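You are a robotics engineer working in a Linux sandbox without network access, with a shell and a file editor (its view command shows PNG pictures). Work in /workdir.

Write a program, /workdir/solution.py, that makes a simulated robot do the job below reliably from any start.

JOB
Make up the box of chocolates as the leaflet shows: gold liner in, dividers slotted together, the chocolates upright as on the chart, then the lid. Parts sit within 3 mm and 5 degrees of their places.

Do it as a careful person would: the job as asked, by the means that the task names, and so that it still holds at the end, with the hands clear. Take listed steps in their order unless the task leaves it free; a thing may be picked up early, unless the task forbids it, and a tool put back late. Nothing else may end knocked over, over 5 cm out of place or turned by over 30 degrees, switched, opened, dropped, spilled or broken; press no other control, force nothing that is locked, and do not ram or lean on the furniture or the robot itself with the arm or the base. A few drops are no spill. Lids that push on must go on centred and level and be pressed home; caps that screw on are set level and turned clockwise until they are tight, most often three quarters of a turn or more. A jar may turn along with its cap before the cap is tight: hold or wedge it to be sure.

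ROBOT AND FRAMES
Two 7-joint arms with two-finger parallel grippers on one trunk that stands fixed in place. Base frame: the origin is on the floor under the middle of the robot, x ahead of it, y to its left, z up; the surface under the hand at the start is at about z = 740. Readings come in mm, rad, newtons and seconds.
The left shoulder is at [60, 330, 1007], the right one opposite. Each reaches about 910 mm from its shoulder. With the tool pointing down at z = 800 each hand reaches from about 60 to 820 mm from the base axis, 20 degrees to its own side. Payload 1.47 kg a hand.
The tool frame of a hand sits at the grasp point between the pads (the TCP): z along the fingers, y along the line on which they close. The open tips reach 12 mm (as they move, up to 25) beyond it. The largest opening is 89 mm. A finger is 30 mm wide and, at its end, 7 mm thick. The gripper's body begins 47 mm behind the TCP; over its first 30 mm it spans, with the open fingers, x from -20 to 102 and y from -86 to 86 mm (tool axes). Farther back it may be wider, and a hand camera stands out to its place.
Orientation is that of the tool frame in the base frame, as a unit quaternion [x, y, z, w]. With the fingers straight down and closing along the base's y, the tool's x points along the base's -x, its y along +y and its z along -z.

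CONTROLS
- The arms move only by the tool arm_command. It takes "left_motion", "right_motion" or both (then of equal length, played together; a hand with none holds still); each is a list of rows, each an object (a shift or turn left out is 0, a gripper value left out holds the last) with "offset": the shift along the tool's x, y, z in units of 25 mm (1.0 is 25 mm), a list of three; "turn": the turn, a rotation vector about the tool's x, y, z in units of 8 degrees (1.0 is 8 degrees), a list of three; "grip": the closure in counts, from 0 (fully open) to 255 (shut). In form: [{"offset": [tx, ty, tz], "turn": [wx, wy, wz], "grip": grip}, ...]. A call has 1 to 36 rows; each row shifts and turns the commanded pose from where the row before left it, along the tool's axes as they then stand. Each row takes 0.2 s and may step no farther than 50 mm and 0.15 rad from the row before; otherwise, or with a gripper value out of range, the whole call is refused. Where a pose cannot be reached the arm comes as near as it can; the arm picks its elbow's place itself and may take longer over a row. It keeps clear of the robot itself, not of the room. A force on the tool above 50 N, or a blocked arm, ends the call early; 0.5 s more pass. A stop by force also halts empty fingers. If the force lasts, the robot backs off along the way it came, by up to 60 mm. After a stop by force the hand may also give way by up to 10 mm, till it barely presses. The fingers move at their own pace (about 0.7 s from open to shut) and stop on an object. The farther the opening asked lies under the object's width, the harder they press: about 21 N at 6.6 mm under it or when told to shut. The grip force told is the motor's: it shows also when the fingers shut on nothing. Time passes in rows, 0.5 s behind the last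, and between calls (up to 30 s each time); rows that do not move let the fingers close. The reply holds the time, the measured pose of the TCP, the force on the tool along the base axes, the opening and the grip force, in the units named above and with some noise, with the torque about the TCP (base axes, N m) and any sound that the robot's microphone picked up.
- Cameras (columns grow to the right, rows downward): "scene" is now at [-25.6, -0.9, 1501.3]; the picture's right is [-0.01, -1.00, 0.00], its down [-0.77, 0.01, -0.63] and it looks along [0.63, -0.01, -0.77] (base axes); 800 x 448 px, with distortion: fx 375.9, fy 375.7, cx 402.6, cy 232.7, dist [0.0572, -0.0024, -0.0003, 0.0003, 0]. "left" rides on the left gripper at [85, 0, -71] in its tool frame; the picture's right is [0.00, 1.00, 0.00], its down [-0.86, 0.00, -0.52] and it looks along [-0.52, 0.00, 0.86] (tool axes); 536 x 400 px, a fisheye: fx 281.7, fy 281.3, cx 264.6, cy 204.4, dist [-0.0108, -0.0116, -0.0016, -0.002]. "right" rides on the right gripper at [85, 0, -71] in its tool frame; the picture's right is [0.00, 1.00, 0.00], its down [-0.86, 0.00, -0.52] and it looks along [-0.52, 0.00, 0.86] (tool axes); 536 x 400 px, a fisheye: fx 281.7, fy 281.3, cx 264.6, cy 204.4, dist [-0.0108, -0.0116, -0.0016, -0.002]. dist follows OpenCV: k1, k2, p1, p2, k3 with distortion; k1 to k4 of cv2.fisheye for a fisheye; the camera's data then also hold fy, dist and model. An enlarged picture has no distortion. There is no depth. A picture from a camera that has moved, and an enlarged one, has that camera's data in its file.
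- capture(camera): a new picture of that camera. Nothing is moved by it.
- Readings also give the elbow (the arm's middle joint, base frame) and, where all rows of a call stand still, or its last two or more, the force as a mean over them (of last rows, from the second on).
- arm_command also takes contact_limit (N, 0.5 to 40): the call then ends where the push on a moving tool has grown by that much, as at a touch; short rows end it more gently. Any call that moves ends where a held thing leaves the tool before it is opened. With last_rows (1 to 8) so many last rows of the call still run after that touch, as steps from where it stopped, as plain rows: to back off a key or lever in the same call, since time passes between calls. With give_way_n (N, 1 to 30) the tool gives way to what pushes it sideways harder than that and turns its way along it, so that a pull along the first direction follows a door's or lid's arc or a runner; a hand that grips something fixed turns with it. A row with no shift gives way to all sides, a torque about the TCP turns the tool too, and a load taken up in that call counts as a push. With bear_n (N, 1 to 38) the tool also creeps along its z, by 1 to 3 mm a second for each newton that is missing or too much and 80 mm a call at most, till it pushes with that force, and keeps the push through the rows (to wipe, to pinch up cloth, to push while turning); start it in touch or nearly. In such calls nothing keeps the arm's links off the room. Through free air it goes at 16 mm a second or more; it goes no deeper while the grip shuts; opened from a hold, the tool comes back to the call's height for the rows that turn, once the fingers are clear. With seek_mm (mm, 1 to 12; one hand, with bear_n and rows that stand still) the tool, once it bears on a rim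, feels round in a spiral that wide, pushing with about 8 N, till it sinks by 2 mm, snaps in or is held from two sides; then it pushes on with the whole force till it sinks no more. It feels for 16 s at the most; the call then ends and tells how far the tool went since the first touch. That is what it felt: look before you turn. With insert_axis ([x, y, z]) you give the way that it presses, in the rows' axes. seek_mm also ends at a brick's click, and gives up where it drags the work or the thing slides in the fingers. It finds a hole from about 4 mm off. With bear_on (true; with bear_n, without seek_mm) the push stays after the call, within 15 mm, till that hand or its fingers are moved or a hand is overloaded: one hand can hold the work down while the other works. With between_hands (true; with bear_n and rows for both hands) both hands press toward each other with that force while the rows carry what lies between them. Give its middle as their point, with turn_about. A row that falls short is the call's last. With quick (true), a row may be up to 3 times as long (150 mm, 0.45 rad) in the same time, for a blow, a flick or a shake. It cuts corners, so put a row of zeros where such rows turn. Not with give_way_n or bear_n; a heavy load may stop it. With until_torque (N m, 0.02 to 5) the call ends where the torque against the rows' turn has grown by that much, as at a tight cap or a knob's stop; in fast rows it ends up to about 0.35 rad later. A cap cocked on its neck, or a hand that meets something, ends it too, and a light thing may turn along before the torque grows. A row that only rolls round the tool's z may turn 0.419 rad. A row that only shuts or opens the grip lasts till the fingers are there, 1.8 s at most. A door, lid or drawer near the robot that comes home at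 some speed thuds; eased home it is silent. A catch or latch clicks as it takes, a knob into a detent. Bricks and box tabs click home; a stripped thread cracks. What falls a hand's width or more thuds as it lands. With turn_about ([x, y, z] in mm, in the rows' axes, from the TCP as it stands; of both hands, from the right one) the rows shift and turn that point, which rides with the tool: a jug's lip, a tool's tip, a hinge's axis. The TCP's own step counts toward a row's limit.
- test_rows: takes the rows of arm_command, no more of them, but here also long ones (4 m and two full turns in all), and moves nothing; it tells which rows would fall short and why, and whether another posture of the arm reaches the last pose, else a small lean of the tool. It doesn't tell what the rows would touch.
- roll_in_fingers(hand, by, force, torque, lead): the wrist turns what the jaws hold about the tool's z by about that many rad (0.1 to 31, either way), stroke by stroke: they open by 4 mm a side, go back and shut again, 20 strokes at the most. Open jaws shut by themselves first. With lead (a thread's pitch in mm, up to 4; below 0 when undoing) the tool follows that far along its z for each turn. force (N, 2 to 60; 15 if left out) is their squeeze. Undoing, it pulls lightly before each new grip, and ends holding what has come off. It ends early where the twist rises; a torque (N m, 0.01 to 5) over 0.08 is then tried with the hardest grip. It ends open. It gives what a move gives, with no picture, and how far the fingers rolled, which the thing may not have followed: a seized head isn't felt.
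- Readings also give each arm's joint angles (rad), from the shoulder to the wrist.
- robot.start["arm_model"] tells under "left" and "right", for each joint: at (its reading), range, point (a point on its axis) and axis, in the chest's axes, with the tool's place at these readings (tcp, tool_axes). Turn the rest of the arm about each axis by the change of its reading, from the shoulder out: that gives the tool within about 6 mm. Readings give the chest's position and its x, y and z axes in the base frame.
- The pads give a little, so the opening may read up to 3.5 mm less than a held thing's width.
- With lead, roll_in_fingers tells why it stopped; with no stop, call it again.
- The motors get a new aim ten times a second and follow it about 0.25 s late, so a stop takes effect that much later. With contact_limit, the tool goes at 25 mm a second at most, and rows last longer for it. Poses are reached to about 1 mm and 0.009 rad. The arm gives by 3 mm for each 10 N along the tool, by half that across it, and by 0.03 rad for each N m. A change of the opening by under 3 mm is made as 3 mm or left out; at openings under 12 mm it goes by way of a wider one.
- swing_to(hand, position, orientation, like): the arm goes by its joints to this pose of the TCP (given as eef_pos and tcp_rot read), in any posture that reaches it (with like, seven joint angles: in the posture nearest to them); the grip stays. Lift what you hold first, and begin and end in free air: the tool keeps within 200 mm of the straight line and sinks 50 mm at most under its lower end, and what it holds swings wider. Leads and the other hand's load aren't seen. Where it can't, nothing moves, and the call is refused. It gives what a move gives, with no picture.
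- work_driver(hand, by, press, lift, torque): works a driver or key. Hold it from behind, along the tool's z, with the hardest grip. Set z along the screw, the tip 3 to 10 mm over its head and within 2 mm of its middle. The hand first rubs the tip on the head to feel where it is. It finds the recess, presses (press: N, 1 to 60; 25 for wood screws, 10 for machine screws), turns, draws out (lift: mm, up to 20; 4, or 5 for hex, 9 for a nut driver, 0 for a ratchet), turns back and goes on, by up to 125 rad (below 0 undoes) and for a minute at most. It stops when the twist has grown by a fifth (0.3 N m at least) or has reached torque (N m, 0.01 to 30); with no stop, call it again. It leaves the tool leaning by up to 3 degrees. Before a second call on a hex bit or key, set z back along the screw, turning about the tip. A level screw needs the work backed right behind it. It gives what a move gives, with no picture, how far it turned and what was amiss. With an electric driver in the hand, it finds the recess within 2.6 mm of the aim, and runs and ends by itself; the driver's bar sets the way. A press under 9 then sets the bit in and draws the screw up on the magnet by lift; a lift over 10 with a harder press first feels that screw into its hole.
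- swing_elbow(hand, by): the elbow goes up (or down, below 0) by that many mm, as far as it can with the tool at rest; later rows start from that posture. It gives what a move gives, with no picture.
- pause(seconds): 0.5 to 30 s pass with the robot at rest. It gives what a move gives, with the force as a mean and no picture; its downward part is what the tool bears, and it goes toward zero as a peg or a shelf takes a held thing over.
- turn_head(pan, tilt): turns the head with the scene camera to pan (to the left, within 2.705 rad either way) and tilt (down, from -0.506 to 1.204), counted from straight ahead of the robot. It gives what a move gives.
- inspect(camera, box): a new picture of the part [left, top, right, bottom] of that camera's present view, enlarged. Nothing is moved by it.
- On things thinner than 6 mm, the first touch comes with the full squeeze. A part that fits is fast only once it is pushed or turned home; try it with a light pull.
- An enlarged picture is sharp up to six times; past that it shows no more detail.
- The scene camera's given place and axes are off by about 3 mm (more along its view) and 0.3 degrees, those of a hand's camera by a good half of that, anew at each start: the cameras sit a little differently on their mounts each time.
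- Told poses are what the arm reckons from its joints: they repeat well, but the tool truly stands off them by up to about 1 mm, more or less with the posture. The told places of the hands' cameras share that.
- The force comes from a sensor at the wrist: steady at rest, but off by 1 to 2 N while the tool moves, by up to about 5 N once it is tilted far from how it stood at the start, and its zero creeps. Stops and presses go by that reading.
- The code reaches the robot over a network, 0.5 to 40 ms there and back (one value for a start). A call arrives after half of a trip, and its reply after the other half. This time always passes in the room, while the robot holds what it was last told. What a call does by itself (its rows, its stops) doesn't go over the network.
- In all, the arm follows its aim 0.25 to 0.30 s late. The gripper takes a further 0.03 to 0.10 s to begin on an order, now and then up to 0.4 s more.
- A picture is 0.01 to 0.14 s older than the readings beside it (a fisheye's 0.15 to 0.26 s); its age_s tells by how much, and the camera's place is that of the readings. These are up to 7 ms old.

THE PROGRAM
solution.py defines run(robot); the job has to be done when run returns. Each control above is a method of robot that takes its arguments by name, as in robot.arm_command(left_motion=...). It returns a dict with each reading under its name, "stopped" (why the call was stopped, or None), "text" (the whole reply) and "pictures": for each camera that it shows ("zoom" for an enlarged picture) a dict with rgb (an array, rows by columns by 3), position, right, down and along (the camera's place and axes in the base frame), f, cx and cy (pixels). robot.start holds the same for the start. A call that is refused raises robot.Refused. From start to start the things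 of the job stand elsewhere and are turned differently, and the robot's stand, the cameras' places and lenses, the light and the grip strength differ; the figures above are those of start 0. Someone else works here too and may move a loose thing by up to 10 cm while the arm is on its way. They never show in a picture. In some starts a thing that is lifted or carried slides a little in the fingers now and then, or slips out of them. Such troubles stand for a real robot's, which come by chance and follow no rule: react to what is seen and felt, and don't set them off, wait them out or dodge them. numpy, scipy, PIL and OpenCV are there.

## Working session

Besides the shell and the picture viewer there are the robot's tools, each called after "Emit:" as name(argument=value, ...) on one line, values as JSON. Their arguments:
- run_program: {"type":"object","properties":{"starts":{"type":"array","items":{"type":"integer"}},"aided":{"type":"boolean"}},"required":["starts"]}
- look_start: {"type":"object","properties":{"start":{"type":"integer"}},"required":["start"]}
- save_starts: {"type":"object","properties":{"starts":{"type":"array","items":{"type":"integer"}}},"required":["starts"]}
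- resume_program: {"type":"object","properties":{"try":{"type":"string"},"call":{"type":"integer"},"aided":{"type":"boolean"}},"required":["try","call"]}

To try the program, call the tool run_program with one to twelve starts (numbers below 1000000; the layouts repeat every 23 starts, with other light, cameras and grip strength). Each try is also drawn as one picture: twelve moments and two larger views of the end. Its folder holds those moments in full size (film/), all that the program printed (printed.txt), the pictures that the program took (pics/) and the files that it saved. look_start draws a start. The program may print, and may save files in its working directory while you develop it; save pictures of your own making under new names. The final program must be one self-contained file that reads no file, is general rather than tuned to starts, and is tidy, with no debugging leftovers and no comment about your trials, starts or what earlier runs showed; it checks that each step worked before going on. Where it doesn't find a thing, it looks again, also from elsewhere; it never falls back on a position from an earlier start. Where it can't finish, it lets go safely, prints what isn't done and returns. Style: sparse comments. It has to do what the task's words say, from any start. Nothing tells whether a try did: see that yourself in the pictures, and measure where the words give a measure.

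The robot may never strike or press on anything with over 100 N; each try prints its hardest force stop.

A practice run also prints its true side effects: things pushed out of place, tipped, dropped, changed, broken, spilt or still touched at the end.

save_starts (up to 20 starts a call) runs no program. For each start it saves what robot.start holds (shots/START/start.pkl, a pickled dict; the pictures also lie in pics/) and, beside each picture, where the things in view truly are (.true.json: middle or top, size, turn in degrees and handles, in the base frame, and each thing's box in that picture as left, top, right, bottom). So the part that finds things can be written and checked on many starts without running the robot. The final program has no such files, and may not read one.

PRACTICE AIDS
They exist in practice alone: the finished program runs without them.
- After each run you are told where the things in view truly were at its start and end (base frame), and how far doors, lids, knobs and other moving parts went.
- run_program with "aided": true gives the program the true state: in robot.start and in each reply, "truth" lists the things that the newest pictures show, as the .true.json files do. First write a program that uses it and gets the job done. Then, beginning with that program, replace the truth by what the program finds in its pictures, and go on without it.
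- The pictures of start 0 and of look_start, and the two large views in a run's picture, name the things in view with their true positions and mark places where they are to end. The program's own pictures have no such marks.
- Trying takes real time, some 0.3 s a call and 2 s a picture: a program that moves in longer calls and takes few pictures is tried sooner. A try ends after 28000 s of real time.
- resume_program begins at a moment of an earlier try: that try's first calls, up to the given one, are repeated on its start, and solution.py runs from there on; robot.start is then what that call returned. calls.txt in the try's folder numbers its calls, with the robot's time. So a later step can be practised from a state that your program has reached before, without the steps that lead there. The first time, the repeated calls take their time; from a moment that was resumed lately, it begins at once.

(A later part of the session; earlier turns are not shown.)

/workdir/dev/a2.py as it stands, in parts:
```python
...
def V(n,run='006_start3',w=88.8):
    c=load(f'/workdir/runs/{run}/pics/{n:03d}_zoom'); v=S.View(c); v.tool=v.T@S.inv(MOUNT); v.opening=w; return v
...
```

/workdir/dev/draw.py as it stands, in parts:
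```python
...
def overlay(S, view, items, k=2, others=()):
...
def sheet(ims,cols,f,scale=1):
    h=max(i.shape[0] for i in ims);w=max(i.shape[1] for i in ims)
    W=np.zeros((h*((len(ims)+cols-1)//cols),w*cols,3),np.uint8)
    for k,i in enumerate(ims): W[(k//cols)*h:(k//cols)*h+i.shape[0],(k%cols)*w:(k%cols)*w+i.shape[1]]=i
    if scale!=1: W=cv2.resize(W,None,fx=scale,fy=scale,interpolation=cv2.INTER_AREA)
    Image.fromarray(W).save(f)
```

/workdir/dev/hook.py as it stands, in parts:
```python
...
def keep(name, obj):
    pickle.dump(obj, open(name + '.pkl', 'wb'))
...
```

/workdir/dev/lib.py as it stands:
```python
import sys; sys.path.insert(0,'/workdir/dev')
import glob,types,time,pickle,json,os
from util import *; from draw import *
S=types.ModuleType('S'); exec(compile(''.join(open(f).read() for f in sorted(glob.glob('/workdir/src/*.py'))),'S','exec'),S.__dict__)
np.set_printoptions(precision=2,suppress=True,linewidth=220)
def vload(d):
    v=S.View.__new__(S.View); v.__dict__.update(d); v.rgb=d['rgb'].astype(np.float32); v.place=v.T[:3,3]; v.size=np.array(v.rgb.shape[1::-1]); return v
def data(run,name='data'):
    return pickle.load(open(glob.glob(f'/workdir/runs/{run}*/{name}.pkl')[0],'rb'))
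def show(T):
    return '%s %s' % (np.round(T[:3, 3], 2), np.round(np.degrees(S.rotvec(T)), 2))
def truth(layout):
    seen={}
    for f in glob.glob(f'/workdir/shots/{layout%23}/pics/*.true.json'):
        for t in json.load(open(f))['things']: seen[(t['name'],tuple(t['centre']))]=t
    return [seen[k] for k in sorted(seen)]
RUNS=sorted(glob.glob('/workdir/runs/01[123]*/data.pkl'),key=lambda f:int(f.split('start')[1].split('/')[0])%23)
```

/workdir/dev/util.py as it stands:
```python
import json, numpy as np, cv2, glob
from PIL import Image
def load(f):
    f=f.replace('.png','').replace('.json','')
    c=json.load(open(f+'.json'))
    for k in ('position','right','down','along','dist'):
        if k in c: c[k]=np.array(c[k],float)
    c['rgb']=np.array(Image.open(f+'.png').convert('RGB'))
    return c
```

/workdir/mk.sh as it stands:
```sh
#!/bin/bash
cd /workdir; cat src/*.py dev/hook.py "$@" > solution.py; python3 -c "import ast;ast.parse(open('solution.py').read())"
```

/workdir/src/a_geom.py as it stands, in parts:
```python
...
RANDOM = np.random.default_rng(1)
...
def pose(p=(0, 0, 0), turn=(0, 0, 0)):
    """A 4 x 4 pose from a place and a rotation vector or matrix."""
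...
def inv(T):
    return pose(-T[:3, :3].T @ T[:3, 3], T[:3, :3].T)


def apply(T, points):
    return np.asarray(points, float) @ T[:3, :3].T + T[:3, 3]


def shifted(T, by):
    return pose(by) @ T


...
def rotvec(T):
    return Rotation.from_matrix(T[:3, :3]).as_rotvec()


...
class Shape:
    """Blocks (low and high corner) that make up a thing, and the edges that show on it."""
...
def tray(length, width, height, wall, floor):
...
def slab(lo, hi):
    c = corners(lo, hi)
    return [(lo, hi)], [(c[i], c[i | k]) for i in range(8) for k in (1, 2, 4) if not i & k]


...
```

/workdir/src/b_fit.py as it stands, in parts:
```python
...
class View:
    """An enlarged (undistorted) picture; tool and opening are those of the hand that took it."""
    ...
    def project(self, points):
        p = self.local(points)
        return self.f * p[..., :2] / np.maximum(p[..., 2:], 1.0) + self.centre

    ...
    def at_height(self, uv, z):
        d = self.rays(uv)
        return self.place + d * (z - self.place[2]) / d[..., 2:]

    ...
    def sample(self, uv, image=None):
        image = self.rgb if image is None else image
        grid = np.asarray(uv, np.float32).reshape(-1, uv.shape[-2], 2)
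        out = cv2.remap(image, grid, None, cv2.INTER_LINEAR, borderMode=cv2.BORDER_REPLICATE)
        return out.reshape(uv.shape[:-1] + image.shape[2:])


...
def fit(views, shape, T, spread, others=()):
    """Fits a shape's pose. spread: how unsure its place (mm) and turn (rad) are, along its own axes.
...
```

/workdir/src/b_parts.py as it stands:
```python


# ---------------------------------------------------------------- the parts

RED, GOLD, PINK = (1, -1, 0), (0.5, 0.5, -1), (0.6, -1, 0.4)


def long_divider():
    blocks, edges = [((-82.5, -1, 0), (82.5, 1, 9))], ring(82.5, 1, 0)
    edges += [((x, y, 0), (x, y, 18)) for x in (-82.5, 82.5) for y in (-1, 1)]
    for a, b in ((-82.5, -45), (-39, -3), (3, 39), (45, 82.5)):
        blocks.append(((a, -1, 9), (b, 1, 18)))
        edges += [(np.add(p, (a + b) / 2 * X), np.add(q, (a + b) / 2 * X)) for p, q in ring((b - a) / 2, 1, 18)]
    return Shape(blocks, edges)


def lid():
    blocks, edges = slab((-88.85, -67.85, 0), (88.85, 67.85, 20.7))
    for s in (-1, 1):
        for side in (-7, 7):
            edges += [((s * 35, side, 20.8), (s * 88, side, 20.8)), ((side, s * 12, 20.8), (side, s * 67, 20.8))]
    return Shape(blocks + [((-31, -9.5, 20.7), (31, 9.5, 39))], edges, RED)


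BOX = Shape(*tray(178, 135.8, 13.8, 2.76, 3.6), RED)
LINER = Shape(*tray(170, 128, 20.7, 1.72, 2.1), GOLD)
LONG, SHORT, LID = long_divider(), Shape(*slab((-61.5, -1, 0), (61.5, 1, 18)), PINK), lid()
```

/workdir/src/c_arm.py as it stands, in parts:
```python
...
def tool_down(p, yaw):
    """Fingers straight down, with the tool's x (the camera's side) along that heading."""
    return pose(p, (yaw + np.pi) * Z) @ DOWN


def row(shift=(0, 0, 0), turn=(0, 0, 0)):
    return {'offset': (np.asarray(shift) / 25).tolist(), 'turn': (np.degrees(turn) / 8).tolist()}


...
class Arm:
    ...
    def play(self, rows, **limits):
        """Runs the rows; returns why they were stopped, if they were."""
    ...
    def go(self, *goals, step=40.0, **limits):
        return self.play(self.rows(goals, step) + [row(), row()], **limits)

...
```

Emit:
run_program(starts=[7])

```text
start 7: the program ran to its end; ended at 90 s after 120 calls; force stops 0; side effects: none; picture: runs/016_start7/film.png
truly, at the start (base frame, mm): red box bottom middle [635.0, -20.0, 754.0], turned -90.0 degrees; gold liner middle [787.0, 230.0, 758.0], turned -90.0 degrees; long divider middle [670.0, -280.0, 762.0], turned -90.0 degrees; long divider middle [700.0, -280.0, 762.0], turned -90.0 degrees; short divider middle [580.0, -280.0, 762.0], turned -90.0 degrees; short divider middle [610.0, -280.0, 762.0], turned -90.0 degrees; short divider middle [640.0, -280.0, 762.0], turned -90.0 degrees; raspberry chocolate middle [592.0, 192.0, 758.0], turned -58.0 degrees; white chocolate middle [666.0, 286.0, 758.0], turned 162.0 degrees; green tea chocolate middle [538.0, 147.0, 758.0], turned 71.0 degrees; dark chocolate middle [620.0, 389.0, 758.0], turned -17.0 degrees; gold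 foil chocolate middle [491.0, -4.0, 750.0], turned -7.0 degrees; strawberry chocolate middle [675.0, 349.0, 758.0], turned 132.0 degrees; strawberry chocolate middle [552.0, 357.0, 758.0], turned -2.0 degrees; gold foil chocolate middle [769.0, -100.0, 760.0], turned 143.0 degrees; dark chocolate middle [727.0, 349.0, 758.0], turned 120.0 degrees
truly, at the end (base frame, mm): red box bottom middle [635.0, -20.0, 754.0], turned -90.0 degrees; gold liner middle [787.0, 230.0, 758.0], turned -90.0 degrees; long divider middle [670.0, -280.0, 762.0], turned -90.0 degrees; long divider middle [700.0, -280.0, 762.0], turned -90.0 degrees; short divider middle [580.0, -280.0, 762.0], turned -90.0 degrees; short divider middle [610.0, -280.0, 762.0], turned -90.0 degrees; short divider middle [640.0, -280.0, 762.0], turned -90.0 degrees; raspberry chocolate middle [592.0, 192.0, 758.0], turned -58.0 degrees; white chocolate middle [666.0, 286.0, 758.0], turned 162.0 degrees; green tea chocolate middle [538.0, 147.0, 758.0], turned 71.0 degrees; dark chocolate middle [620.0, 389.0, 758.0], turned -17.0 degrees; gold foil chocolate middle [491.0, -4.0, 750.0], turned -7.0 degrees; strawberry chocolate middle [675.0, 349.0, 758.0], turned 132.0 degrees; strawberry chocolate middle [552.0, 357.0, 758.0], turned -2.0 degrees; dark chocolate middle [727.0, 349.0, 758.0], turned 120.0 degrees; green tea chocolate middle [513.0, 52.0, 754.0], turned -140.0 degrees
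```

```bash
cd /workdir && cat runs/016_start7/log.txt
```

```text
(0, 0, 0) (0, 0, 0) moved [-0.01 -0.   -0.01] [-0. -0.  0.] err [-0.01 -0.   -0.01] [-0. -0.  0.]
(0, 0, 0) (0, 0, 0) moved [-0.05 -0.08  0.  ] [0. 0. 0.] err [-0.06 -0.09 -0.01] [-0. -0.  0.]
(1, 0, 0) (0, 0, 0) moved [1.22 0.25 0.17] [-0.   -0.02  0.02] err [0.16 0.16 0.16] [-0.   -0.02  0.02]
(0, 2, 0) (0, 0, 0) moved [-0.23  1.68  0.19] [ 0.01 -0.01 -0.01] err [-0.08 -0.15  0.35] [ 0.01 -0.03  0.01]
(0, 0, -25) (0, 0, 0) moved [  0.28   0.14 -24.69] [ 0.01  0.01 -0.01] err [ 0.21 -0.01  0.66] [ 0.02 -0.02 -0.  ]
(0, 0, 0) (7, 0, 0) moved [ 0.07 -0.34 -0.1 ] [7.12 0.07 0.26] err [ 0.28 -0.28  0.59] [0.14 0.06 0.25]
(0, 0, 0) (0, 1.5, 0) moved [-0.65  0.31 -0.07] [-0.17  1.35 -0.24] err [-0.38  0.03  0.51] [-0.04 -0.09  0.01]
(0, 0, 0) (-7, 0, 0) moved [-0.01  0.03  0.11] [-6.91 -0.14  0.34] err [-0.39 -0.02  0.63] [ 0.05 -0.25  0.34]
(0, 0, 0) (0, -1.5, 0) moved [ 0.14 -0.12  0.17] [-0.03 -1.1  -0.01] err [-0.22 -0.14  0.81] [0.03 0.15 0.32]
(0, 0, 0) (1, 0, 0) moved [ 0.25 -0.18 -0.5 ] [ 0.93  0.07 -0.01] err [ 0.02 -0.32  0.31] [-0.04  0.23  0.31]
(0, 0, 20) (0, 0, 0) moved [-0.31  0.36 19.6 ] [ 0.12 -0.2  -0.01] err [-0.21  0.05 -0.09] [0.08 0.03 0.29]
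(0, 0, 0) (-1, 0, 0) moved [-0.06 -0.07  0.29] [-1.13  0.05  0.02] err [-0.27 -0.02  0.2 ] [-0.05  0.08  0.32]
(0, 0, 5) (0, 0, 0) moved [0.25 0.21 5.1 ] [-0.01  0.    0.  ] err [-0.01  0.19  0.3 ] [-0.06  0.08  0.32]
(0, 0, 0) (0, 0, 0.5) moved [-0.08 -0.12  0.08] [ 0.02 -0.01  0.5 ] err [-0.09  0.07  0.38] [-0.05  0.06  0.31]
(0, 0, 0) (0, 0, 0.5) moved [ 0.17  0.22 -0.2 ] [-0.    0.    0.51] err [0.09 0.28 0.18] [-0.05  0.07  0.32]
(0, 0, 0) (0, 0, 0.5) moved [-0.11 -0.18  0.09] [-0.   -0.    0.49] err [-0.02  0.11  0.28] [-0.05  0.06  0.31]
(0, 0, 0) (0, 0, -0.5) moved [-0.02  0.15 -0.09] [-0.    0.01 -0.49] err [-0.05  0.26  0.19] [-0.06  0.07  0.33]
(0, 0, 0) (0, 0, -0.5) moved [0.15 0.04 0.11] [ 0.    0.01 -0.49] err [0.1 0.3 0.3] [-0.06  0.08  0.34]
(0, 0, 0) (0, 0, -0.5) moved [-0.09 -0.24 -0.02] [-0.01 -0.01 -0.52] err [0.01 0.06 0.29] [-0.07  0.07  0.32]
(0, 0, 0) (0, 0, 0.1) moved [0.06 0.09 0.  ] [-0.  0. -0.] err [0.06 0.15 0.29] [-0.07  0.07  0.22]
(0, 0, 0) (0, 0, 0.1) moved [0. 0. 0.] [0. 0. 0.] err [0.06 0.15 0.29] [-0.07  0.07  0.12]
(0, 0, 0) (0, 0, 0.1) moved [-0.05 -0.08  0.  ] [0. 0. 0.] err [0.01 0.06 0.29] [-0.07  0.07  0.02]
(0, 0, 0) (0, 0, 0.1) moved [-0. -0. -0.] [ 0. -0.  0.] err [0.01 0.06 0.29] [-0.07  0.07 -0.08]
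(0, 0, 0) (0, 0, 0.1) moved [ 0.02  0.16 -0.11] [ 0.   -0.    0.52] err [0.03 0.22 0.18] [-0.06  0.07  0.34]
(0, 0, 0) (0, 0, 0.1) moved [-0.08  0.05  0.  ] [-0.  0.  0.] err [-0.06  0.27  0.18] [-0.06  0.07  0.24]
(0, 0, 0) (0, 0, 0.1) moved [-0. -0. -0.] [-0. -0.  0.] err [-0.06  0.27  0.18] [-0.07  0.07  0.14]
(0, 0, 0) (0, 0, 0.1) moved [ 0.08 -0.05  0.  ] [ 0.  0. -0.] err [0.03 0.22 0.18] [-0.06  0.07  0.04]
(0.2, 0, 0) (0, 0, 0) moved [ 0. -0.  0.] [-0.  0.  0.] err [-0.17  0.22  0.18] [-0.06  0.07  0.04]
(0.2, 0, 0) (0, 0, 0) moved [-0.  0. -0.] [ 0. -0. -0.] err [-0.37  0.22  0.18] [-0.06  0.07  0.04]
(0.2, 0, 0) (0, 0, 0) moved [ 0.82 -0.4   0.12] [ 0.01  0.01 -0.02] err [ 0.25 -0.18  0.3 ] [-0.06  0.08  0.02]
(0.2, 0, 0) (0, 0, 0) moved [ 0. -0.  0.] [-0.  0.  0.] err [ 0.05 -0.18  0.3 ] [-0.06  0.08  0.02]
(0.2, 0, 0) (0, 0, 0) moved [-0.  0. -0.] [ 0. -0. -0.] err [-0.15 -0.18  0.3 ] [-0.06  0.08  0.02]
(0.2, 0, 0) (0, 0, 0) moved [-0. -0. -0.] [-0. -0.  0.] err [-0.35 -0.18  0.3 ] [-0.06  0.08  0.02]
(0.2, 0, 0) (0, 0, 0) moved [0. 0. 0.] [ 0.  0. -0.] err [-0.55 -0.18  0.3 ] [-0.06  0.08  0.02]
(0.2, 0, 0) (0, 0, 0) moved [ 0. -0.  0.] [-0.  0.  0.] err [-0.75 -0.18  0.3 ] [-0.06  0.08  0.02]
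(0, 0, -10) (0, 0, 0) moved [ 0.65  0.26 -9.81] [ 0.   -0.    0.01] err [-0.11  0.08  0.49] [-0.05  0.08  0.03]
(0, 0, 10) (0, 0, 0) moved [-0.3  -0.27  9.8 ] [-0.01  0.    0.  ] err [-0.4  -0.19  0.29] [-0.06  0.08  0.03]
(0, 0, -10) (0, 0, 0) moved [  0.49   0.24 -10.03] [-0.   -0.02  0.01] err [0.08 0.04 0.26] [-0.06  0.06  0.04]
(0, 0, 10) (0, 0, 0) moved [ 0.16  0.24 10.28] [ 0.02 -0.01 -0.01] err [0.25 0.29 0.54] [-0.04  0.04  0.03]
```

```bash
cd /workdir && cat > dev/e11.py <<'E'
def run(robot):
    sys.stdout = open('log.txt', 'w', buffering=1)
    a = Arm(robot, 'right')
    d = np.radians
    for yaw in (1.55, 0.9):
      a.go(tool_down([450, -100, 850], yaw))
      for size, ang, rest, kw in ((2.5, 1.2, 0, {}), (6, 3, 0, {}), (6, 3, 2, {}), (20, 7, 0, {}), (6, 3, 0, dict(quick=True))):
        E = []; T0 = C = a.tool
        for k in range(14):
            goal = T0 @ pose(RANDOM.uniform(-1, 1, 3), RANDOM.uniform(-.008, .008, 3))
            away = goal @ pose(size * np.array([1, 1, -1]), d(ang) * np.array([1, 1, 1]))
            c1, c2 = inv(C) @ away, inv(away) @ goal
            a.play([row(c1[:3, 3], rotvec(c1)), row(), row(c2[:3, 3], rotvec(c2))] + [row()] * rest, **kw); C = goal
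            e = inv(goal) @ a.tool; E.append(np.r_[e[:3, 3], 1000 * rotvec(e)])
        E = np.array(E); print(yaw, size, ang, rest, kw, 'mean', E.mean(0), 'sd', E.std(0)); print('   y', E[:, 1]); print('   yaw', E[:, 5].round(1))
E
./mk.sh dev/e11.py
```

```text
(no output)
```

Emit:
run_program(starts=[7])

```text
start 7: the program crashed; ended at 57 s after 44 calls; force stops 0; side effects: none; picture: runs/017_start7/film.png
truly, at the start (base frame, mm): red box bottom middle [635.0, -20.0, 754.0], turned -90.0 degrees; gold liner middle [787.0, 230.0, 758.0], turned -90.0 degrees; long divider middle [670.0, -280.0, 762.0], turned -90.0 degrees; long divider middle [700.0, -280.0, 762.0], turned -90.0 degrees; short divider middle [580.0, -280.0, 762.0], turned -90.0 degrees; short divider middle [610.0, -280.0, 762.0], turned -90.0 degrees; short divider middle [640.0, -280.0, 762.0], turned -90.0 degrees; raspberry chocolate middle [592.0, 192.0, 758.0], turned -58.0 degrees; white chocolate middle [666.0, 286.0, 758.0], turned 162.0 degrees; green tea chocolate middle [538.0, 147.0, 758.0], turned 71.0 degrees; dark chocolate middle [620.0, 389.0, 758.0], turned -17.0 degrees; gold foil chocolate middle [491.0, -4.0, 750.0], turned -7.0 degrees; strawberry chocolate middle [675.0, 349.0, 758.0], turned 132.0 degrees; strawberry chocolate middle [552.0, 357.0, 758.0], turned -2.0 degrees; gold foil chocolate middle [769.0, -100.0, 760.0], turned 143.0 degrees; dark chocolate middle [727.0, 349.0, 758.0], turned 120.0 degrees
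truly, at the end (base frame, mm): red box bottom middle [635.0, -20.0, 754.0], turned -90.0 degrees; gold liner middle [787.0, 230.0, 758.0], turned -90.0 degrees; long divider middle [670.0, -280.0, 762.0], turned -90.0 degrees; long divider middle [700.0, -280.0, 762.0], turned -90.0 degrees; short divider middle [580.0, -280.0, 762.0], turned -90.0 degrees; short divider middle [610.0, -280.0, 762.0], turned -90.0 degrees; short divider middle [640.0, -280.0, 762.0], turned -90.0 degrees; raspberry chocolate middle [592.0, 192.0, 758.0], turned -58.0 degrees; white chocolate middle [666.0, 286.0, 758.0], turned 162.0 degrees; green tea chocolate middle [538.0, 147.0, 758.0], turned 71.0 degrees; dark chocolate middle [620.0, 389.0, 758.0], turned -17.0 degrees; gold foil chocolate middle [491.0, -4.0, 750.0], turned -7.0 degrees; strawberry chocolate middle [675.0, 349.0, 758.0], turned 132.0 degrees; strawberry chocolate middle [552.0, 357.0, 758.0], turned -2.0 degrees; gold foil chocolate middle [769.0, -100.0, 760.0], turned 143.0 degrees; dark chocolate middle [727.0, 349.0, 758.0], turned 120.0 degrees
Traceback (most recent call last):
  File "solution.py", line 695, in run
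    a.play([row(c1[:3, 3], rotvec(c1)), row(), row(c2[:3, 3], rotvec(c2))] + [row()] * rest, **kw); C = goal
    ~~~~~~^^^^^^^^^^^^^^^^^^^^^^^^^^^^^^^^^^^^^^^^^^^^^^^^^^^^^^^^^^^^^^^^^^^^^^^^^^^^^^^^^^^^^^^^
  File "solution.py", line 594, in play
    reply = self.robot.arm_command(**{self.side + '_motion': rows[i:i + 36]}, **limits)
Refused: row 1 steps farther than a row can; nothing moved
```

```bash
cd /workdir && cat runs/017_start7/log.txt
```

```text
1.55 2.5 1.2 0 {} mean [ 0.55 -0.28 -0.39 -0.69  3.72  1.24] sd [0.32 0.25 0.28 2.08 1.64 2.55]
   y [-0.21 -0.45  0.02 -0.22 -0.29  0.25 -0.55 -0.24 -0.25 -0.15 -0.9  -0.38 -0.27 -0.29]
   yaw [ 1.2  5.1 -2.7  0.8  1.  -1.   2.9  1.6  0.8  6.1 -2.2  0.3  4.6 -1. ]
1.55 6 3 0 {} mean [ 0.2  -0.29 -0.04  1.66  0.59  1.69] sd [0.35 0.41 0.39 2.16 2.52 2.5 ]
   y [ 0.25 -0.27 -0.25 -0.48  0.21  0.24  0.12 -0.8  -0.28 -0.21 -0.47 -1.01 -0.19 -0.99]
   yaw [ 0.1  1.2  1.1 -2.2  7.1  3.6  2.1  4.4  4.7  0.2  2.8 -0.9  0.9 -1.4]
1.55 6 3 2 {} mean [ 0.71 -0.17  0.69 -0.18 -3.94  3.97] sd [0.31 0.42 0.39 2.31 2.68 1.83]
   y [-0.18  0.7  -0.4   0.44  0.08 -0.45 -0.3   0.47 -0.38 -0.72 -0.06 -0.52 -0.42 -0.6 ]
   yaw [1.9 4.9 6.  3.6 3.2 4.  3.9 6.7 1.2 3.  1.1 4.9 3.8 7.5]
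```

```bash
cd /workdir
cd dev && cat > a18.py <<'E'
from a2 import *
BOX=S.Shape(*S.tray(178,135.8,13.8,2.76,3.6),(1,-1,0))
for n in (67,69,72):
    T,q=S.fit([V(n)],BOX,S.pose([585,-70,748],[0,0,-np.pi/2]),[3,3,2,.01,.01,.02]); print(V(n).place,T[:3,3],q)
for L,W,H in ((177.7,135.7,20.7),(180,137.5,21),(182,139,21.2),(184,140.5,21.4)):
    sh=S.Shape(*S.slab((-L/2,-W/2,0),(L/2,W/2,H)),(1,-1,0)); print(L)
    for n in (56,60,63):
        T,q=S.fit([V(n)],sh,S.pose([812.5,-381.5,749],[0,0,.067]),[3,3,2,.01,.01,.02]); print('  ',V(n).place,T[:3,3],np.degrees(S.rotvec(T)),q)
E
python3 a18.py; cat > a19.py <<'E'
from lib import *
vs=data('015','views')
ims=[]
for d,T in vs[:2]:
    v=vload(d)
    for k in range(2):
        T2,q=S.fit([v],S.LID,T,[5,5,5,.1,.1,.05]); print(show(T2),q, show(S.inv(v.tool)@T2))
    ims.append(overlay(S,v,[(S.LID,T2)],2))
sheet(ims,2,'m1.png',.75)
E
python3 a19.py
```

```text
[669.6 -69.6 902.4] [587.85 -70.48 748.93] 1.0
[583.9  15.3 901.4] [585.01 -69.97 747.71] 1.0
[499.4 -69.7 902.1] [583.23 -69.5  748.73] 1.0
177.7
   [ 655.1 -329.2  921.1] [ 812.   -382.5   750.04] [-0.1   0.02  3.94] 0.9827586206896551
   [ 729.7 -245.6  922.7] [ 811.99 -380.24  750.42] [-0.01  0.02  3.77] 0.9767441860465116
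   [ 765.  -330.8  922.7] [ 813.02 -381.5   750.09] [ 0.03 -0.    3.87] 0.9230769230769231
180
   [ 655.1 -329.2  921.1] [ 814.09 -383.18  747.76] [-0.17 -0.01  3.91] 0.9827586206896551
   [ 729.7 -245.6  922.7] [ 813.04 -381.88  748.3 ] [0.12 0.04 3.76] 1.0
   [ 765.  -330.8  922.7] [ 813.65 -382.17  747.97] [ 0.15 -0.08  3.87] 0.9230769230769231
182
   [ 655.1 -329.2  921.1] [ 815.73 -383.69  746.01] [-0.03  0.06  3.94] 1.0
   [ 729.7 -245.6  922.7] [ 813.98 -383.24  746.63] [0.16 0.05 3.75] 0.9767441860465116
   [ 765.  -330.8  922.7] [ 814.27 -382.72  746.23] [ 0.24 -0.11  3.85] 0.9629629629629629
184
   [ 655.1 -329.2  921.1] [ 817.43 -384.28  744.19] [-0.07  0.08  3.94] 1.0
   [ 729.7 -245.6  922.7] [ 814.95 -384.52  745.06] [ 0.22 -0.04  3.77] 1.0
   [ 765.  -330.8  922.7] [ 814.9  -383.29  744.63] [ 0.39 -0.27  3.8 ] 0.9629629629629629
[ 793.13 -269.05  750.75] [-0.1   0.25 90.  ] 0.9659090909090909 [ 90.21 -10.34 146.27] [ 126.92 -126.96    0.22]
[ 793.13 -269.02  750.71] [-0.2   0.17 90.  ] 0.9659090909090909 [ 90.21 -10.37 146.3 ] [ 126.86 -126.9     0.1 ]
[ 794.2  -267.36  769.68] [ 0.03 -0.01 90.05] 0.7058823529411765 [-8.97 -1.16 62.72] [-118.42  117.91  -17.5 ]
[ 794.33 -267.36  769.61] [-0.03 -0.05 90.04] 0.6911764705882353 [-8.86 -1.17 62.82] [-118.48  117.95  -17.45]
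```

View /workdir/dev/m1.png

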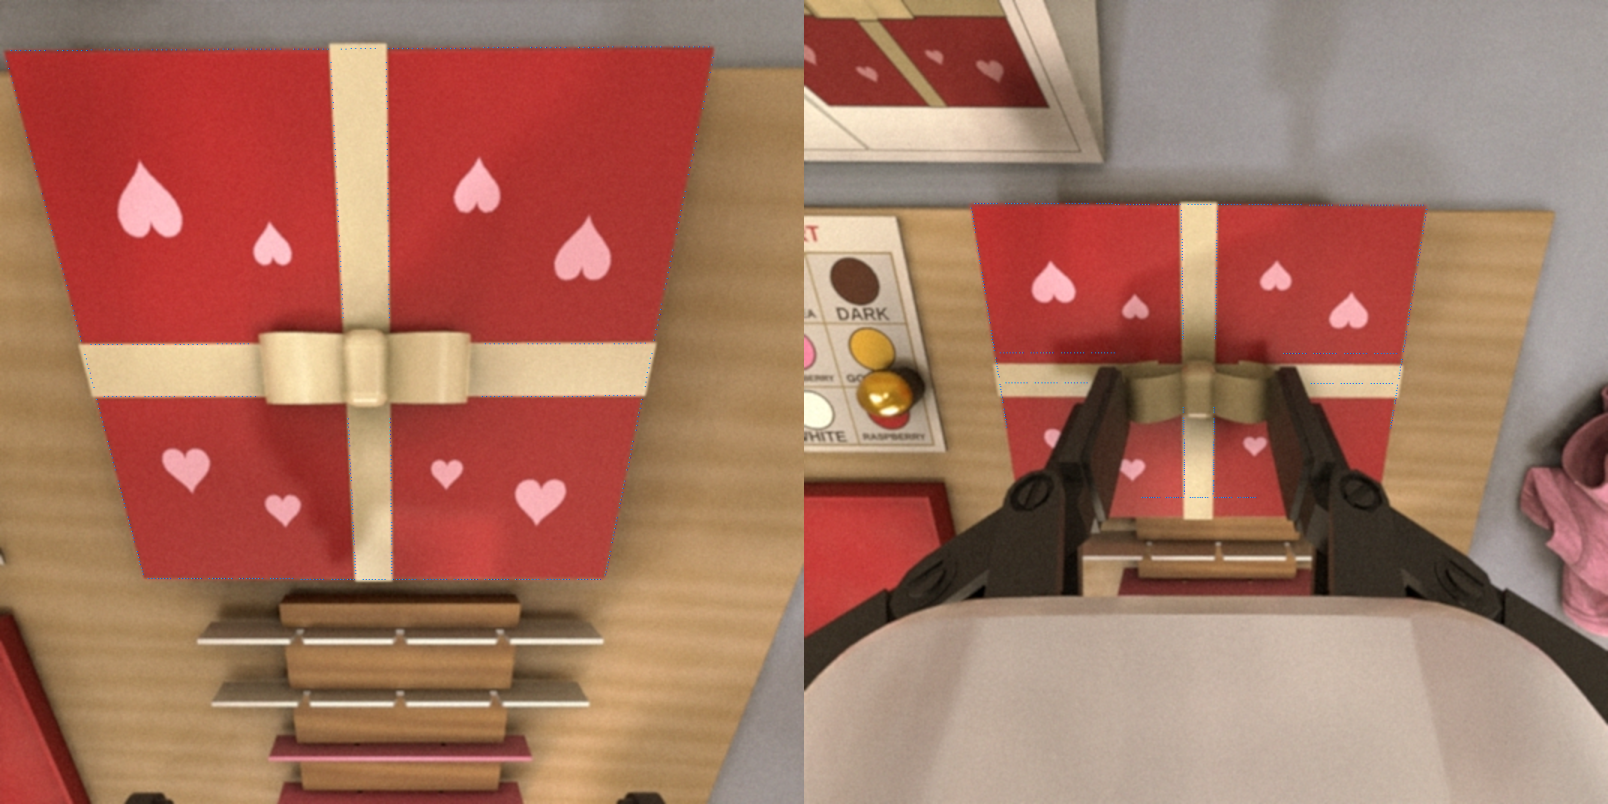

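```bash
cd /workdir && sed -i 's/slab((-88.85, -67.85, 0), (88.85, 67.85, 20.7))/slab((-90, -68.75, 0), (90, 68.75, 21))/; s/20\.8/21.1/g; s/((-31, -9.5, 20.7), (31, 9.5, 39))/((-31, -9.5, 21), (31, 9.5, 39))/' src/b_parts.py && cd dev && cat > a19.py <<'E'
from lib import *
vs=data('015','views')
d,T=vs[1]; v=vload(d); T=S.shifted(vs[0][1],27*S.Z); best=(0,)
for k in range(10):
    T2,q=S.fit([v],S.LID,T@S.pose(S.RANDOM.normal(size=3)*3,S.RANDOM.normal(size=3)*.05),[4,4,4,.06,.06,.03]); print(show(T2),q)
    if q>best[0]: best=q,T2
sheet([overlay(S,v,[(S.LID,best[1])],2)],1,'m1.png')
E
python3 a19.py
```

```text
[ 793.5  -267.31  767.76] [ 0.01  0.08 90.06] 0.7205882352941176
[ 793.55 -267.32  767.66] [-0.07 -0.02 90.03] 0.6911764705882353
[ 793.55 -267.33  767.75] [ 0.06  0.05 90.05] 0.7205882352941176
[ 793.57 -267.3   767.72] [ 0.08  0.09 90.06] 0.7058823529411765
[ 793.51 -267.31  767.81] [ 0.07  0.1  90.08] 0.6911764705882353
[ 793.49 -267.3   767.8 ] [ 0.09  0.15 90.06] 0.7205882352941176
[ 793.49 -267.28  767.7 ] [-0.04 -0.01 90.06] 0.7058823529411765
[ 793.45 -267.31  767.77] [ 0.15  0.24 90.05] 0.7205882352941176
[ 793.52 -267.3   767.8 ] [ 0.11  0.11 90.06] 0.7205882352941176
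[ 793.48 -267.34  767.8 ] [ 0.07  0.15 90.06] 0.7058823529411765
```

View /workdir/dev/m1.png

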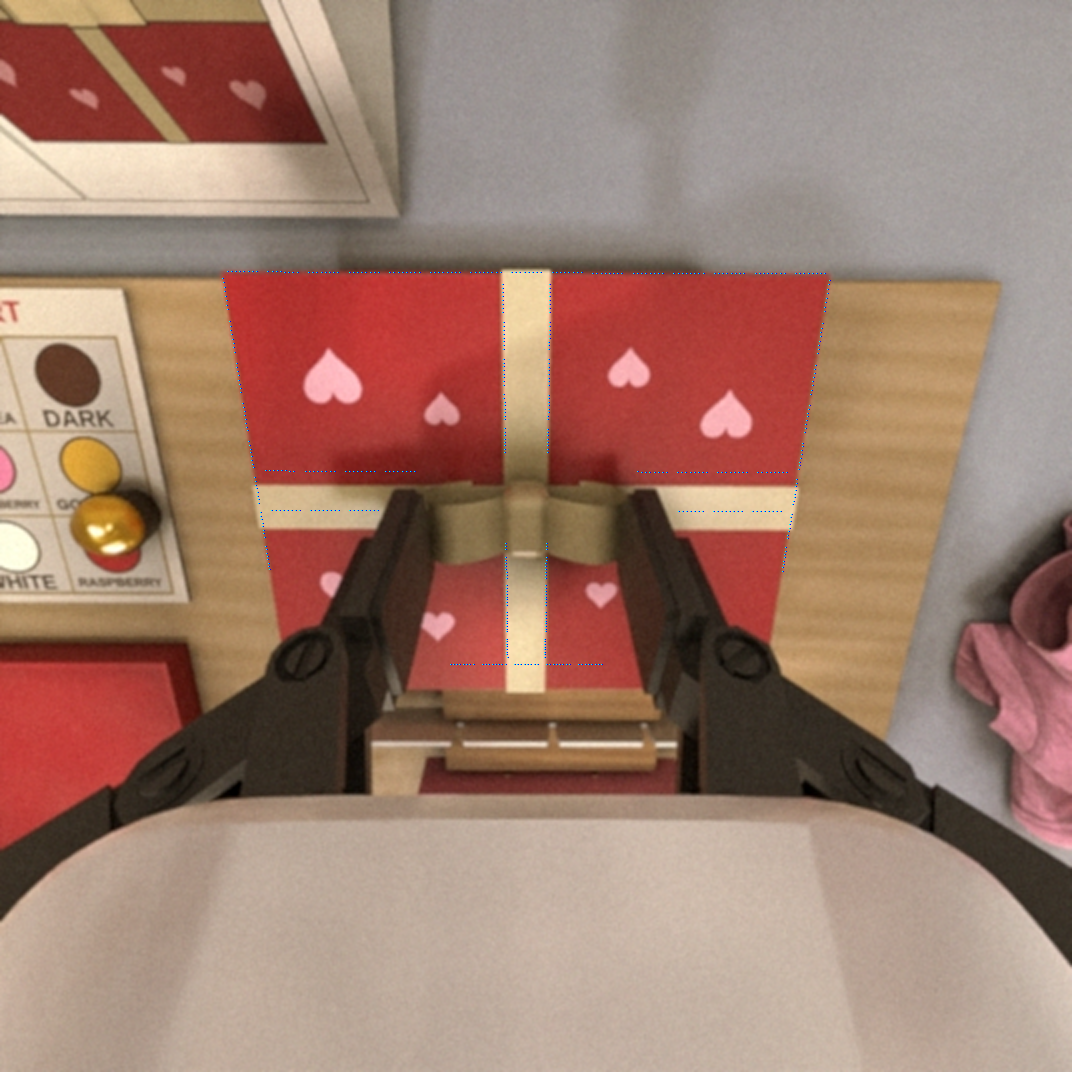

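```bash
cd /workdir/runs/015_start7 && for f in $(ls pics/*_zoom.json | tail -8); do echo $f; python3 -c "
import json,sys;d=json.load(open('$f'));print({k:v for k,v in d.items() if k not in('right','down')})"; done; grep -n inspect calls.txt | tail -8
```

```text
pics/047_zoom.json
{'position': [790.0, -280.3, 969.5], 'along': [-0.5205, 0.0036, -0.8538], 'f': 346.1, 'cx': 266.8, 'cy': 467.1, 'age_s': 0.21}
pics/084_zoom.json
{'position': [846.0, -268.3, 902.9], 'along': [-0.2437, 0.0003, -0.9699], 'f': 171.0, 'cx': 269.5, 'cy': 173.5, 'age_s': 0.209}
pics/089_zoom.json
{'position': [846.4, -268.2, 897.8], 'along': [-0.243, -0.0022, -0.97], 'f': 171.0, 'cx': 266.7, 'cy': 173.7, 'age_s': 0.208}
pics/091_zoom.json
{'position': [845.6, -268.2, 926.6], 'along': [-0.2443, -0.002, -0.9697], 'f': 215.0, 'cx': 264.5, 'cy': 219.1, 'age_s': 0.198}
pics/092_zoom.json
{'position': [-25.7, -5.8, 1501.4], 'along': [0.634, -0.0483, -0.7719], 'f': 771.4, 'cx': 132.1, 'cy': 370.6, 'age_s': 0.035}
pics/099_zoom.json
{'position': [567.8, 65.4, 920.1], 'along': [-0.001, -0.5189, -0.8548], 'f': 363.7, 'cx': 50.8, 'cy': 365.6, 'age_s': 0.218}
pics/107_zoom.json
{'position': [566.1, 64.5, 882.4], 'along': [-0.0059, -0.5132, -0.8582], 'f': 125.0, 'cx': 267.8, 'cy': 267.8, 'age_s': 0.21}
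pics/114_zoom.json
{'position': [353.3, -64.4, 914.3], 'along': [0.0518, -0.5268, -0.8484], 'f': 384.2, 'cx': 72.7, 'cy': 371.6, 'age_s': 0.219}
40:40 52.0 s inspect
70:70 95.3 s inspect
74:74 99.3 s inspect
76:76 100.8 s inspect
77:77 100.9 s inspect
83:83 110.0 s inspect
89:89 117.3 s inspect
95:95 124.7 s inspect
```

```bash
cd /workdir/dev && cat > a20.py <<'E'
from lib import *
vs=data('015','views'); v=vload(vs[1][0])
uv=(np.array([[223,272],[829,275],[255,486],[797,487],[262,529],[791,530],[527,690],[526,272]],float)-.5)/2
P=np.array([[90,-68.75,21],[-90,-68.75,21],[90,-7,21],[-90,-7,21],[90,7,21],[-90,7,21],[0,68.75,21],[0,-68.75,21]],float)
K=np.array([[v.f,0,v.centre[0]],[0,v.f,v.centre[1]],[0,0,1]])
ok,r,t=cv2.solvePnP(P,uv,K,None,flags=cv2.SOLVEPNP_IPPE); T=v.T@S.pose(t.ravel(),r.ravel()); print(show(T)); print(v.project(S.apply(T,P))-uv)
print(v.at_height(uv,788.8)); print(v.at_height(uv,798))
print('board far edge',v.at_height(np.array([[100,280],[998,283],[888,738]])/2,748))
v0=vload(vs[0][0]); print(v0.at_height(np.array([[780,70]])/1.5,748))
print('divider', v.at_height(np.array([[459,745],[553,745],[648,745]])/2,771))
E
python3 a20.py
```

```text
[ 802.23 -285.62  819.15] [ 118.01 -116.18  -19.39]
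[[ 317.76    3.92]
 [-263.99    5.56]
 [ 309.08   -7.21]
 [-251.13   -4.36]
 [ 307.31   -5.96]
 [-248.88   -3.06]
 [  31.33   20.51]
 [  26.95    5.49]]
[[ 861.96 -177.88  788.8 ]
 [ 861.89 -357.    788.8 ]
 [ 794.96 -177.16  788.8 ]
 [ 795.3  -357.93  788.8 ]
 [ 779.36 -177.19  788.8 ]
 [ 779.66 -358.32  788.8 ]
 [ 713.05 -268.02  788.8 ]
 [ 862.34 -267.31  788.8 ]]
[[ 860.85 -184.03  798.  ]
 [ 860.79 -350.96  798.  ]
 [ 798.41 -183.36  798.  ]
 [ 798.72 -351.83  798.  ]
 [ 783.87 -183.39  798.  ]
 [ 784.15 -352.19  798.  ]
 [ 722.08 -268.04  798.  ]
 [ 861.2  -267.38  798.  ]]
board far edge [[ 863.6  -102.84  748.  ]
 [ 863.99 -450.    748.  ]
 [ 643.57 -453.29  748.  ]]
[[ 865.15 -387.26  748.  ]]
divider [[ 665.49 -237.88  771.  ]
 [ 665.61 -279.92  771.  ]
 [ 665.74 -322.43  771.  ]]
```

```bash
cd /workdir/dev && cat >> a20.py <<'E'
from scipy.optimize import least_squares
T0=S.pose([793,-268,777],[0,0,np.pi/2])
r=least_squares(lambda x:(v.project(S.apply(T0@S.pose(x[:3],x[3:]),P))-uv).ravel(),np.zeros(6)); print(show(T0@S.pose(r.x[:3],r.x[3:])),r.fun)
print(v.size,v.f,v.centre)
E
python3 a20.py | tail -2;  cat ../runs/015_start7/pics/000_right.json
```

```text
[ 789.91 -267.63  771.29] [ 2.23  2.18 90.08] [-0.06  4.45  0.3   3.81 -2.95 -2.38  3.06 -2.38 -3.79 -3.54  3.37 -3.61 -0.36 -2.9   0.36  4.88]
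[536 536] 215.0 [264.5 219.1]
{"position": [364.2, -109.4, 1091.8], "right": [0.0007, 1.0, 0.0001], "down": [0.8569, -0.0007, 0.5155], "along": [0.5155, -0.0003, -0.8569], "f": 281.7, "cx": 264.6, "cy": 204.4, "fy": 281.3, "dist": [-0.0108, -0.0116, -0.0016, -0.002], "model": "fisheye", "age_s": 0.221}
```

```bash
cd /workdir/dev && cat > a20.py <<'E'
from lib import *
ims=[]
for n,z in ((47,769),(84,769),(89,769),(91,798)):
    v=S.View(load(f'../runs/015_start7/pics/{n:03d}_zoom'))
    xs=np.arange(890,630,-.5);ys=np.arange(-160,-380,-.5)
    P=np.stack(np.broadcast_arrays(xs[:,None],ys[None],z),-1)
    im=v.sample(v.project(P)).astype(np.uint8).copy()
    cv2.rectangle(im,(int((-160+179)*2),int((890-862)*2)),(int((-160+359)*2),int((890-724.5)*2)),(0,255,255)); cv2.line(im,(0,440),(440,440),(0,255,0))
    ims.append(im)
sheet(ims,4,'m1.png')
E
python3 a20.py
```

```text
(no output)
```

View /workdir/dev/m1.png

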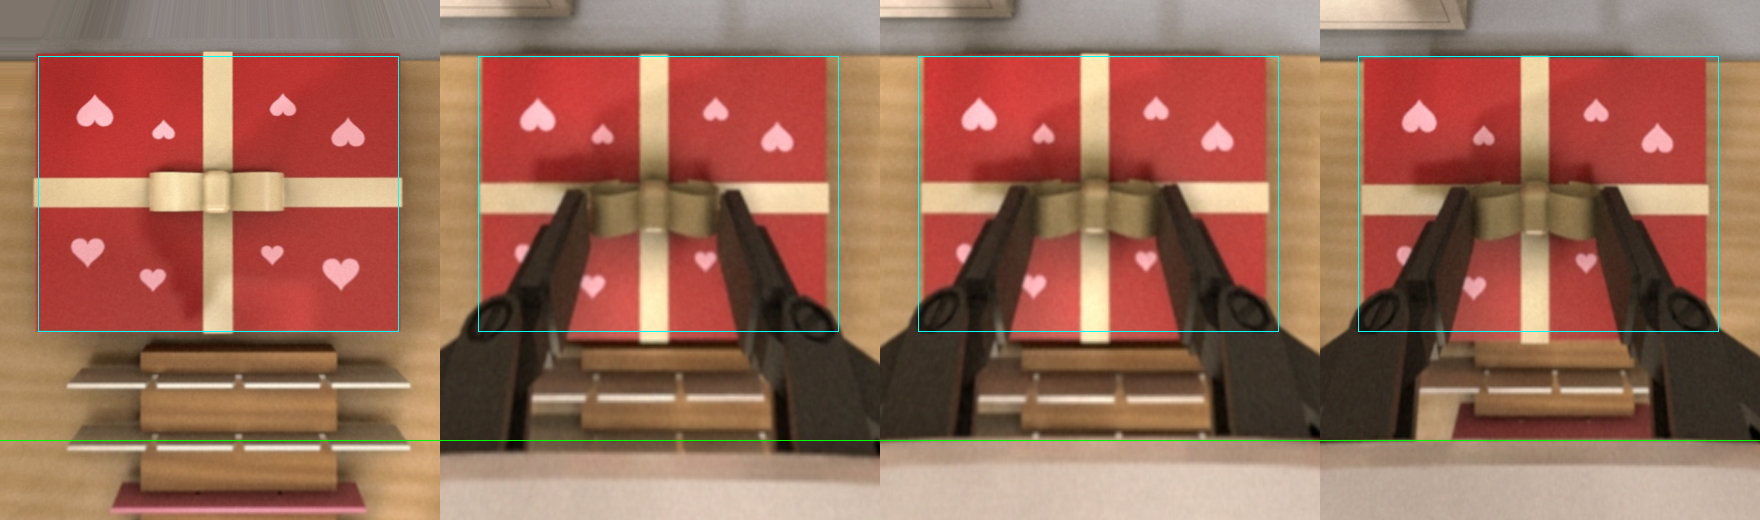

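```bash
cd /workdir && cat > dev/e11.py <<'E'
def run(robot):
    sys.stdout = open('log.txt', 'w', buffering=1)
    a = Arm(robot, 'right')
    a.go(tool_down([740, -100, 830], 0) @ pose(turn=0.3 * Y))
    robot.pause(seconds=1)
    out = [(None, robot.capture(camera='right')['pictures']['right'])]
    for box in ([0,0,535,399],[0,0,535,300],[40,0,490,300],[100,0,430,300],[130,20,400,280],[170,50,360,240],[100,0,430,150],[0,0,265,300],[265,0,535,260],[0,50,150,250],[60,60,470,399],[200,0,330,399]):
        r = robot.inspect(camera='right', box=box); p = r['pictures']['zoom']
        out.append((box, p)); print(box, p['rgb'].shape, {k: v for k, v in p.items() if k != 'rgb'})
    print(r['text'][:600])
    keep('z', out)
E
./mk.sh dev/e11.py
```

```text
(no output)
```

Emit:
run_program(starts=[7])

```text
start 7: the program ran to its end; ended at 8 s after 15 calls; force stops 0; side effects: none; picture: runs/018_start7/film.png
truly, at the start (base frame, mm): red box bottom middle [635.0, -20.0, 754.0], turned -90.0 degrees; gold liner middle [787.0, 230.0, 758.0], turned -90.0 degrees; long divider middle [670.0, -280.0, 762.0], turned -90.0 degrees; long divider middle [700.0, -280.0, 762.0], turned -90.0 degrees; short divider middle [580.0, -280.0, 762.0], turned -90.0 degrees; short divider middle [610.0, -280.0, 762.0], turned -90.0 degrees; short divider middle [640.0, -280.0, 762.0], turned -90.0 degrees; raspberry chocolate middle [592.0, 192.0, 758.0], turned -58.0 degrees; white chocolate middle [666.0, 286.0, 758.0], turned 162.0 degrees; green tea chocolate middle [538.0, 147.0, 758.0], turned 71.0 degrees; dark chocolate middle [620.0, 389.0, 758.0], turned -17.0 degrees; gold foil chocolate middle [491.0, -4.0, 750.0], turned -7.0 degrees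; strawberry chocolate middle [675.0, 349.0, 758.0], turned 132.0 degrees; strawberry chocolate middle [552.0, 357.0, 758.0], turned -2.0 degrees; gold foil chocolate middle [769.0, -100.0, 760.0], turned 143.0 degrees; dark chocolate middle [727.0, 349.0, 758.0], turned 120.0 degrees
truly, at the end (base frame, mm): red box bottom middle [635.0, -20.0, 754.0], turned -90.0 degrees; gold liner middle [787.0, 230.0, 758.0], turned -90.0 degrees; long divider middle [670.0, -280.0, 762.0], turned -90.0 degrees; long divider middle [700.0, -280.0, 762.0], turned -90.0 degrees; short divider middle [580.0, -280.0, 762.0], turned -90.0 degrees; short divider middle [610.0, -280.0, 762.0], turned -90.0 degrees; short divider middle [640.0, -280.0, 762.0], turned -90.0 degrees; raspberry chocolate middle [592.0, 192.0, 758.0], turned -58.0 degrees; white chocolate middle [666.0, 286.0, 758.0], turned 162.0 degrees; green tea chocolate middle [538.0, 147.0, 758.0], turned 71.0 degrees; dark chocolate middle [620.0, 389.0, 758.0], turned -17.0 degrees; gold foil chocolate middle [491.0, -4.0, 750.0], turned -7.0 degrees; strawberry chocolate middle [675.0, 349.0, 758.0], turned 132.0 degrees; strawberry chocolate middle [552.0, 357.0, 758.0], turned -2.0 degrees; gold foil chocolate middle [769.0, -100.0, 760.0], turned 143.0 degrees; dark chocolate middle [727.0, 349.0, 758.0], turned 120.0 degrees
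```

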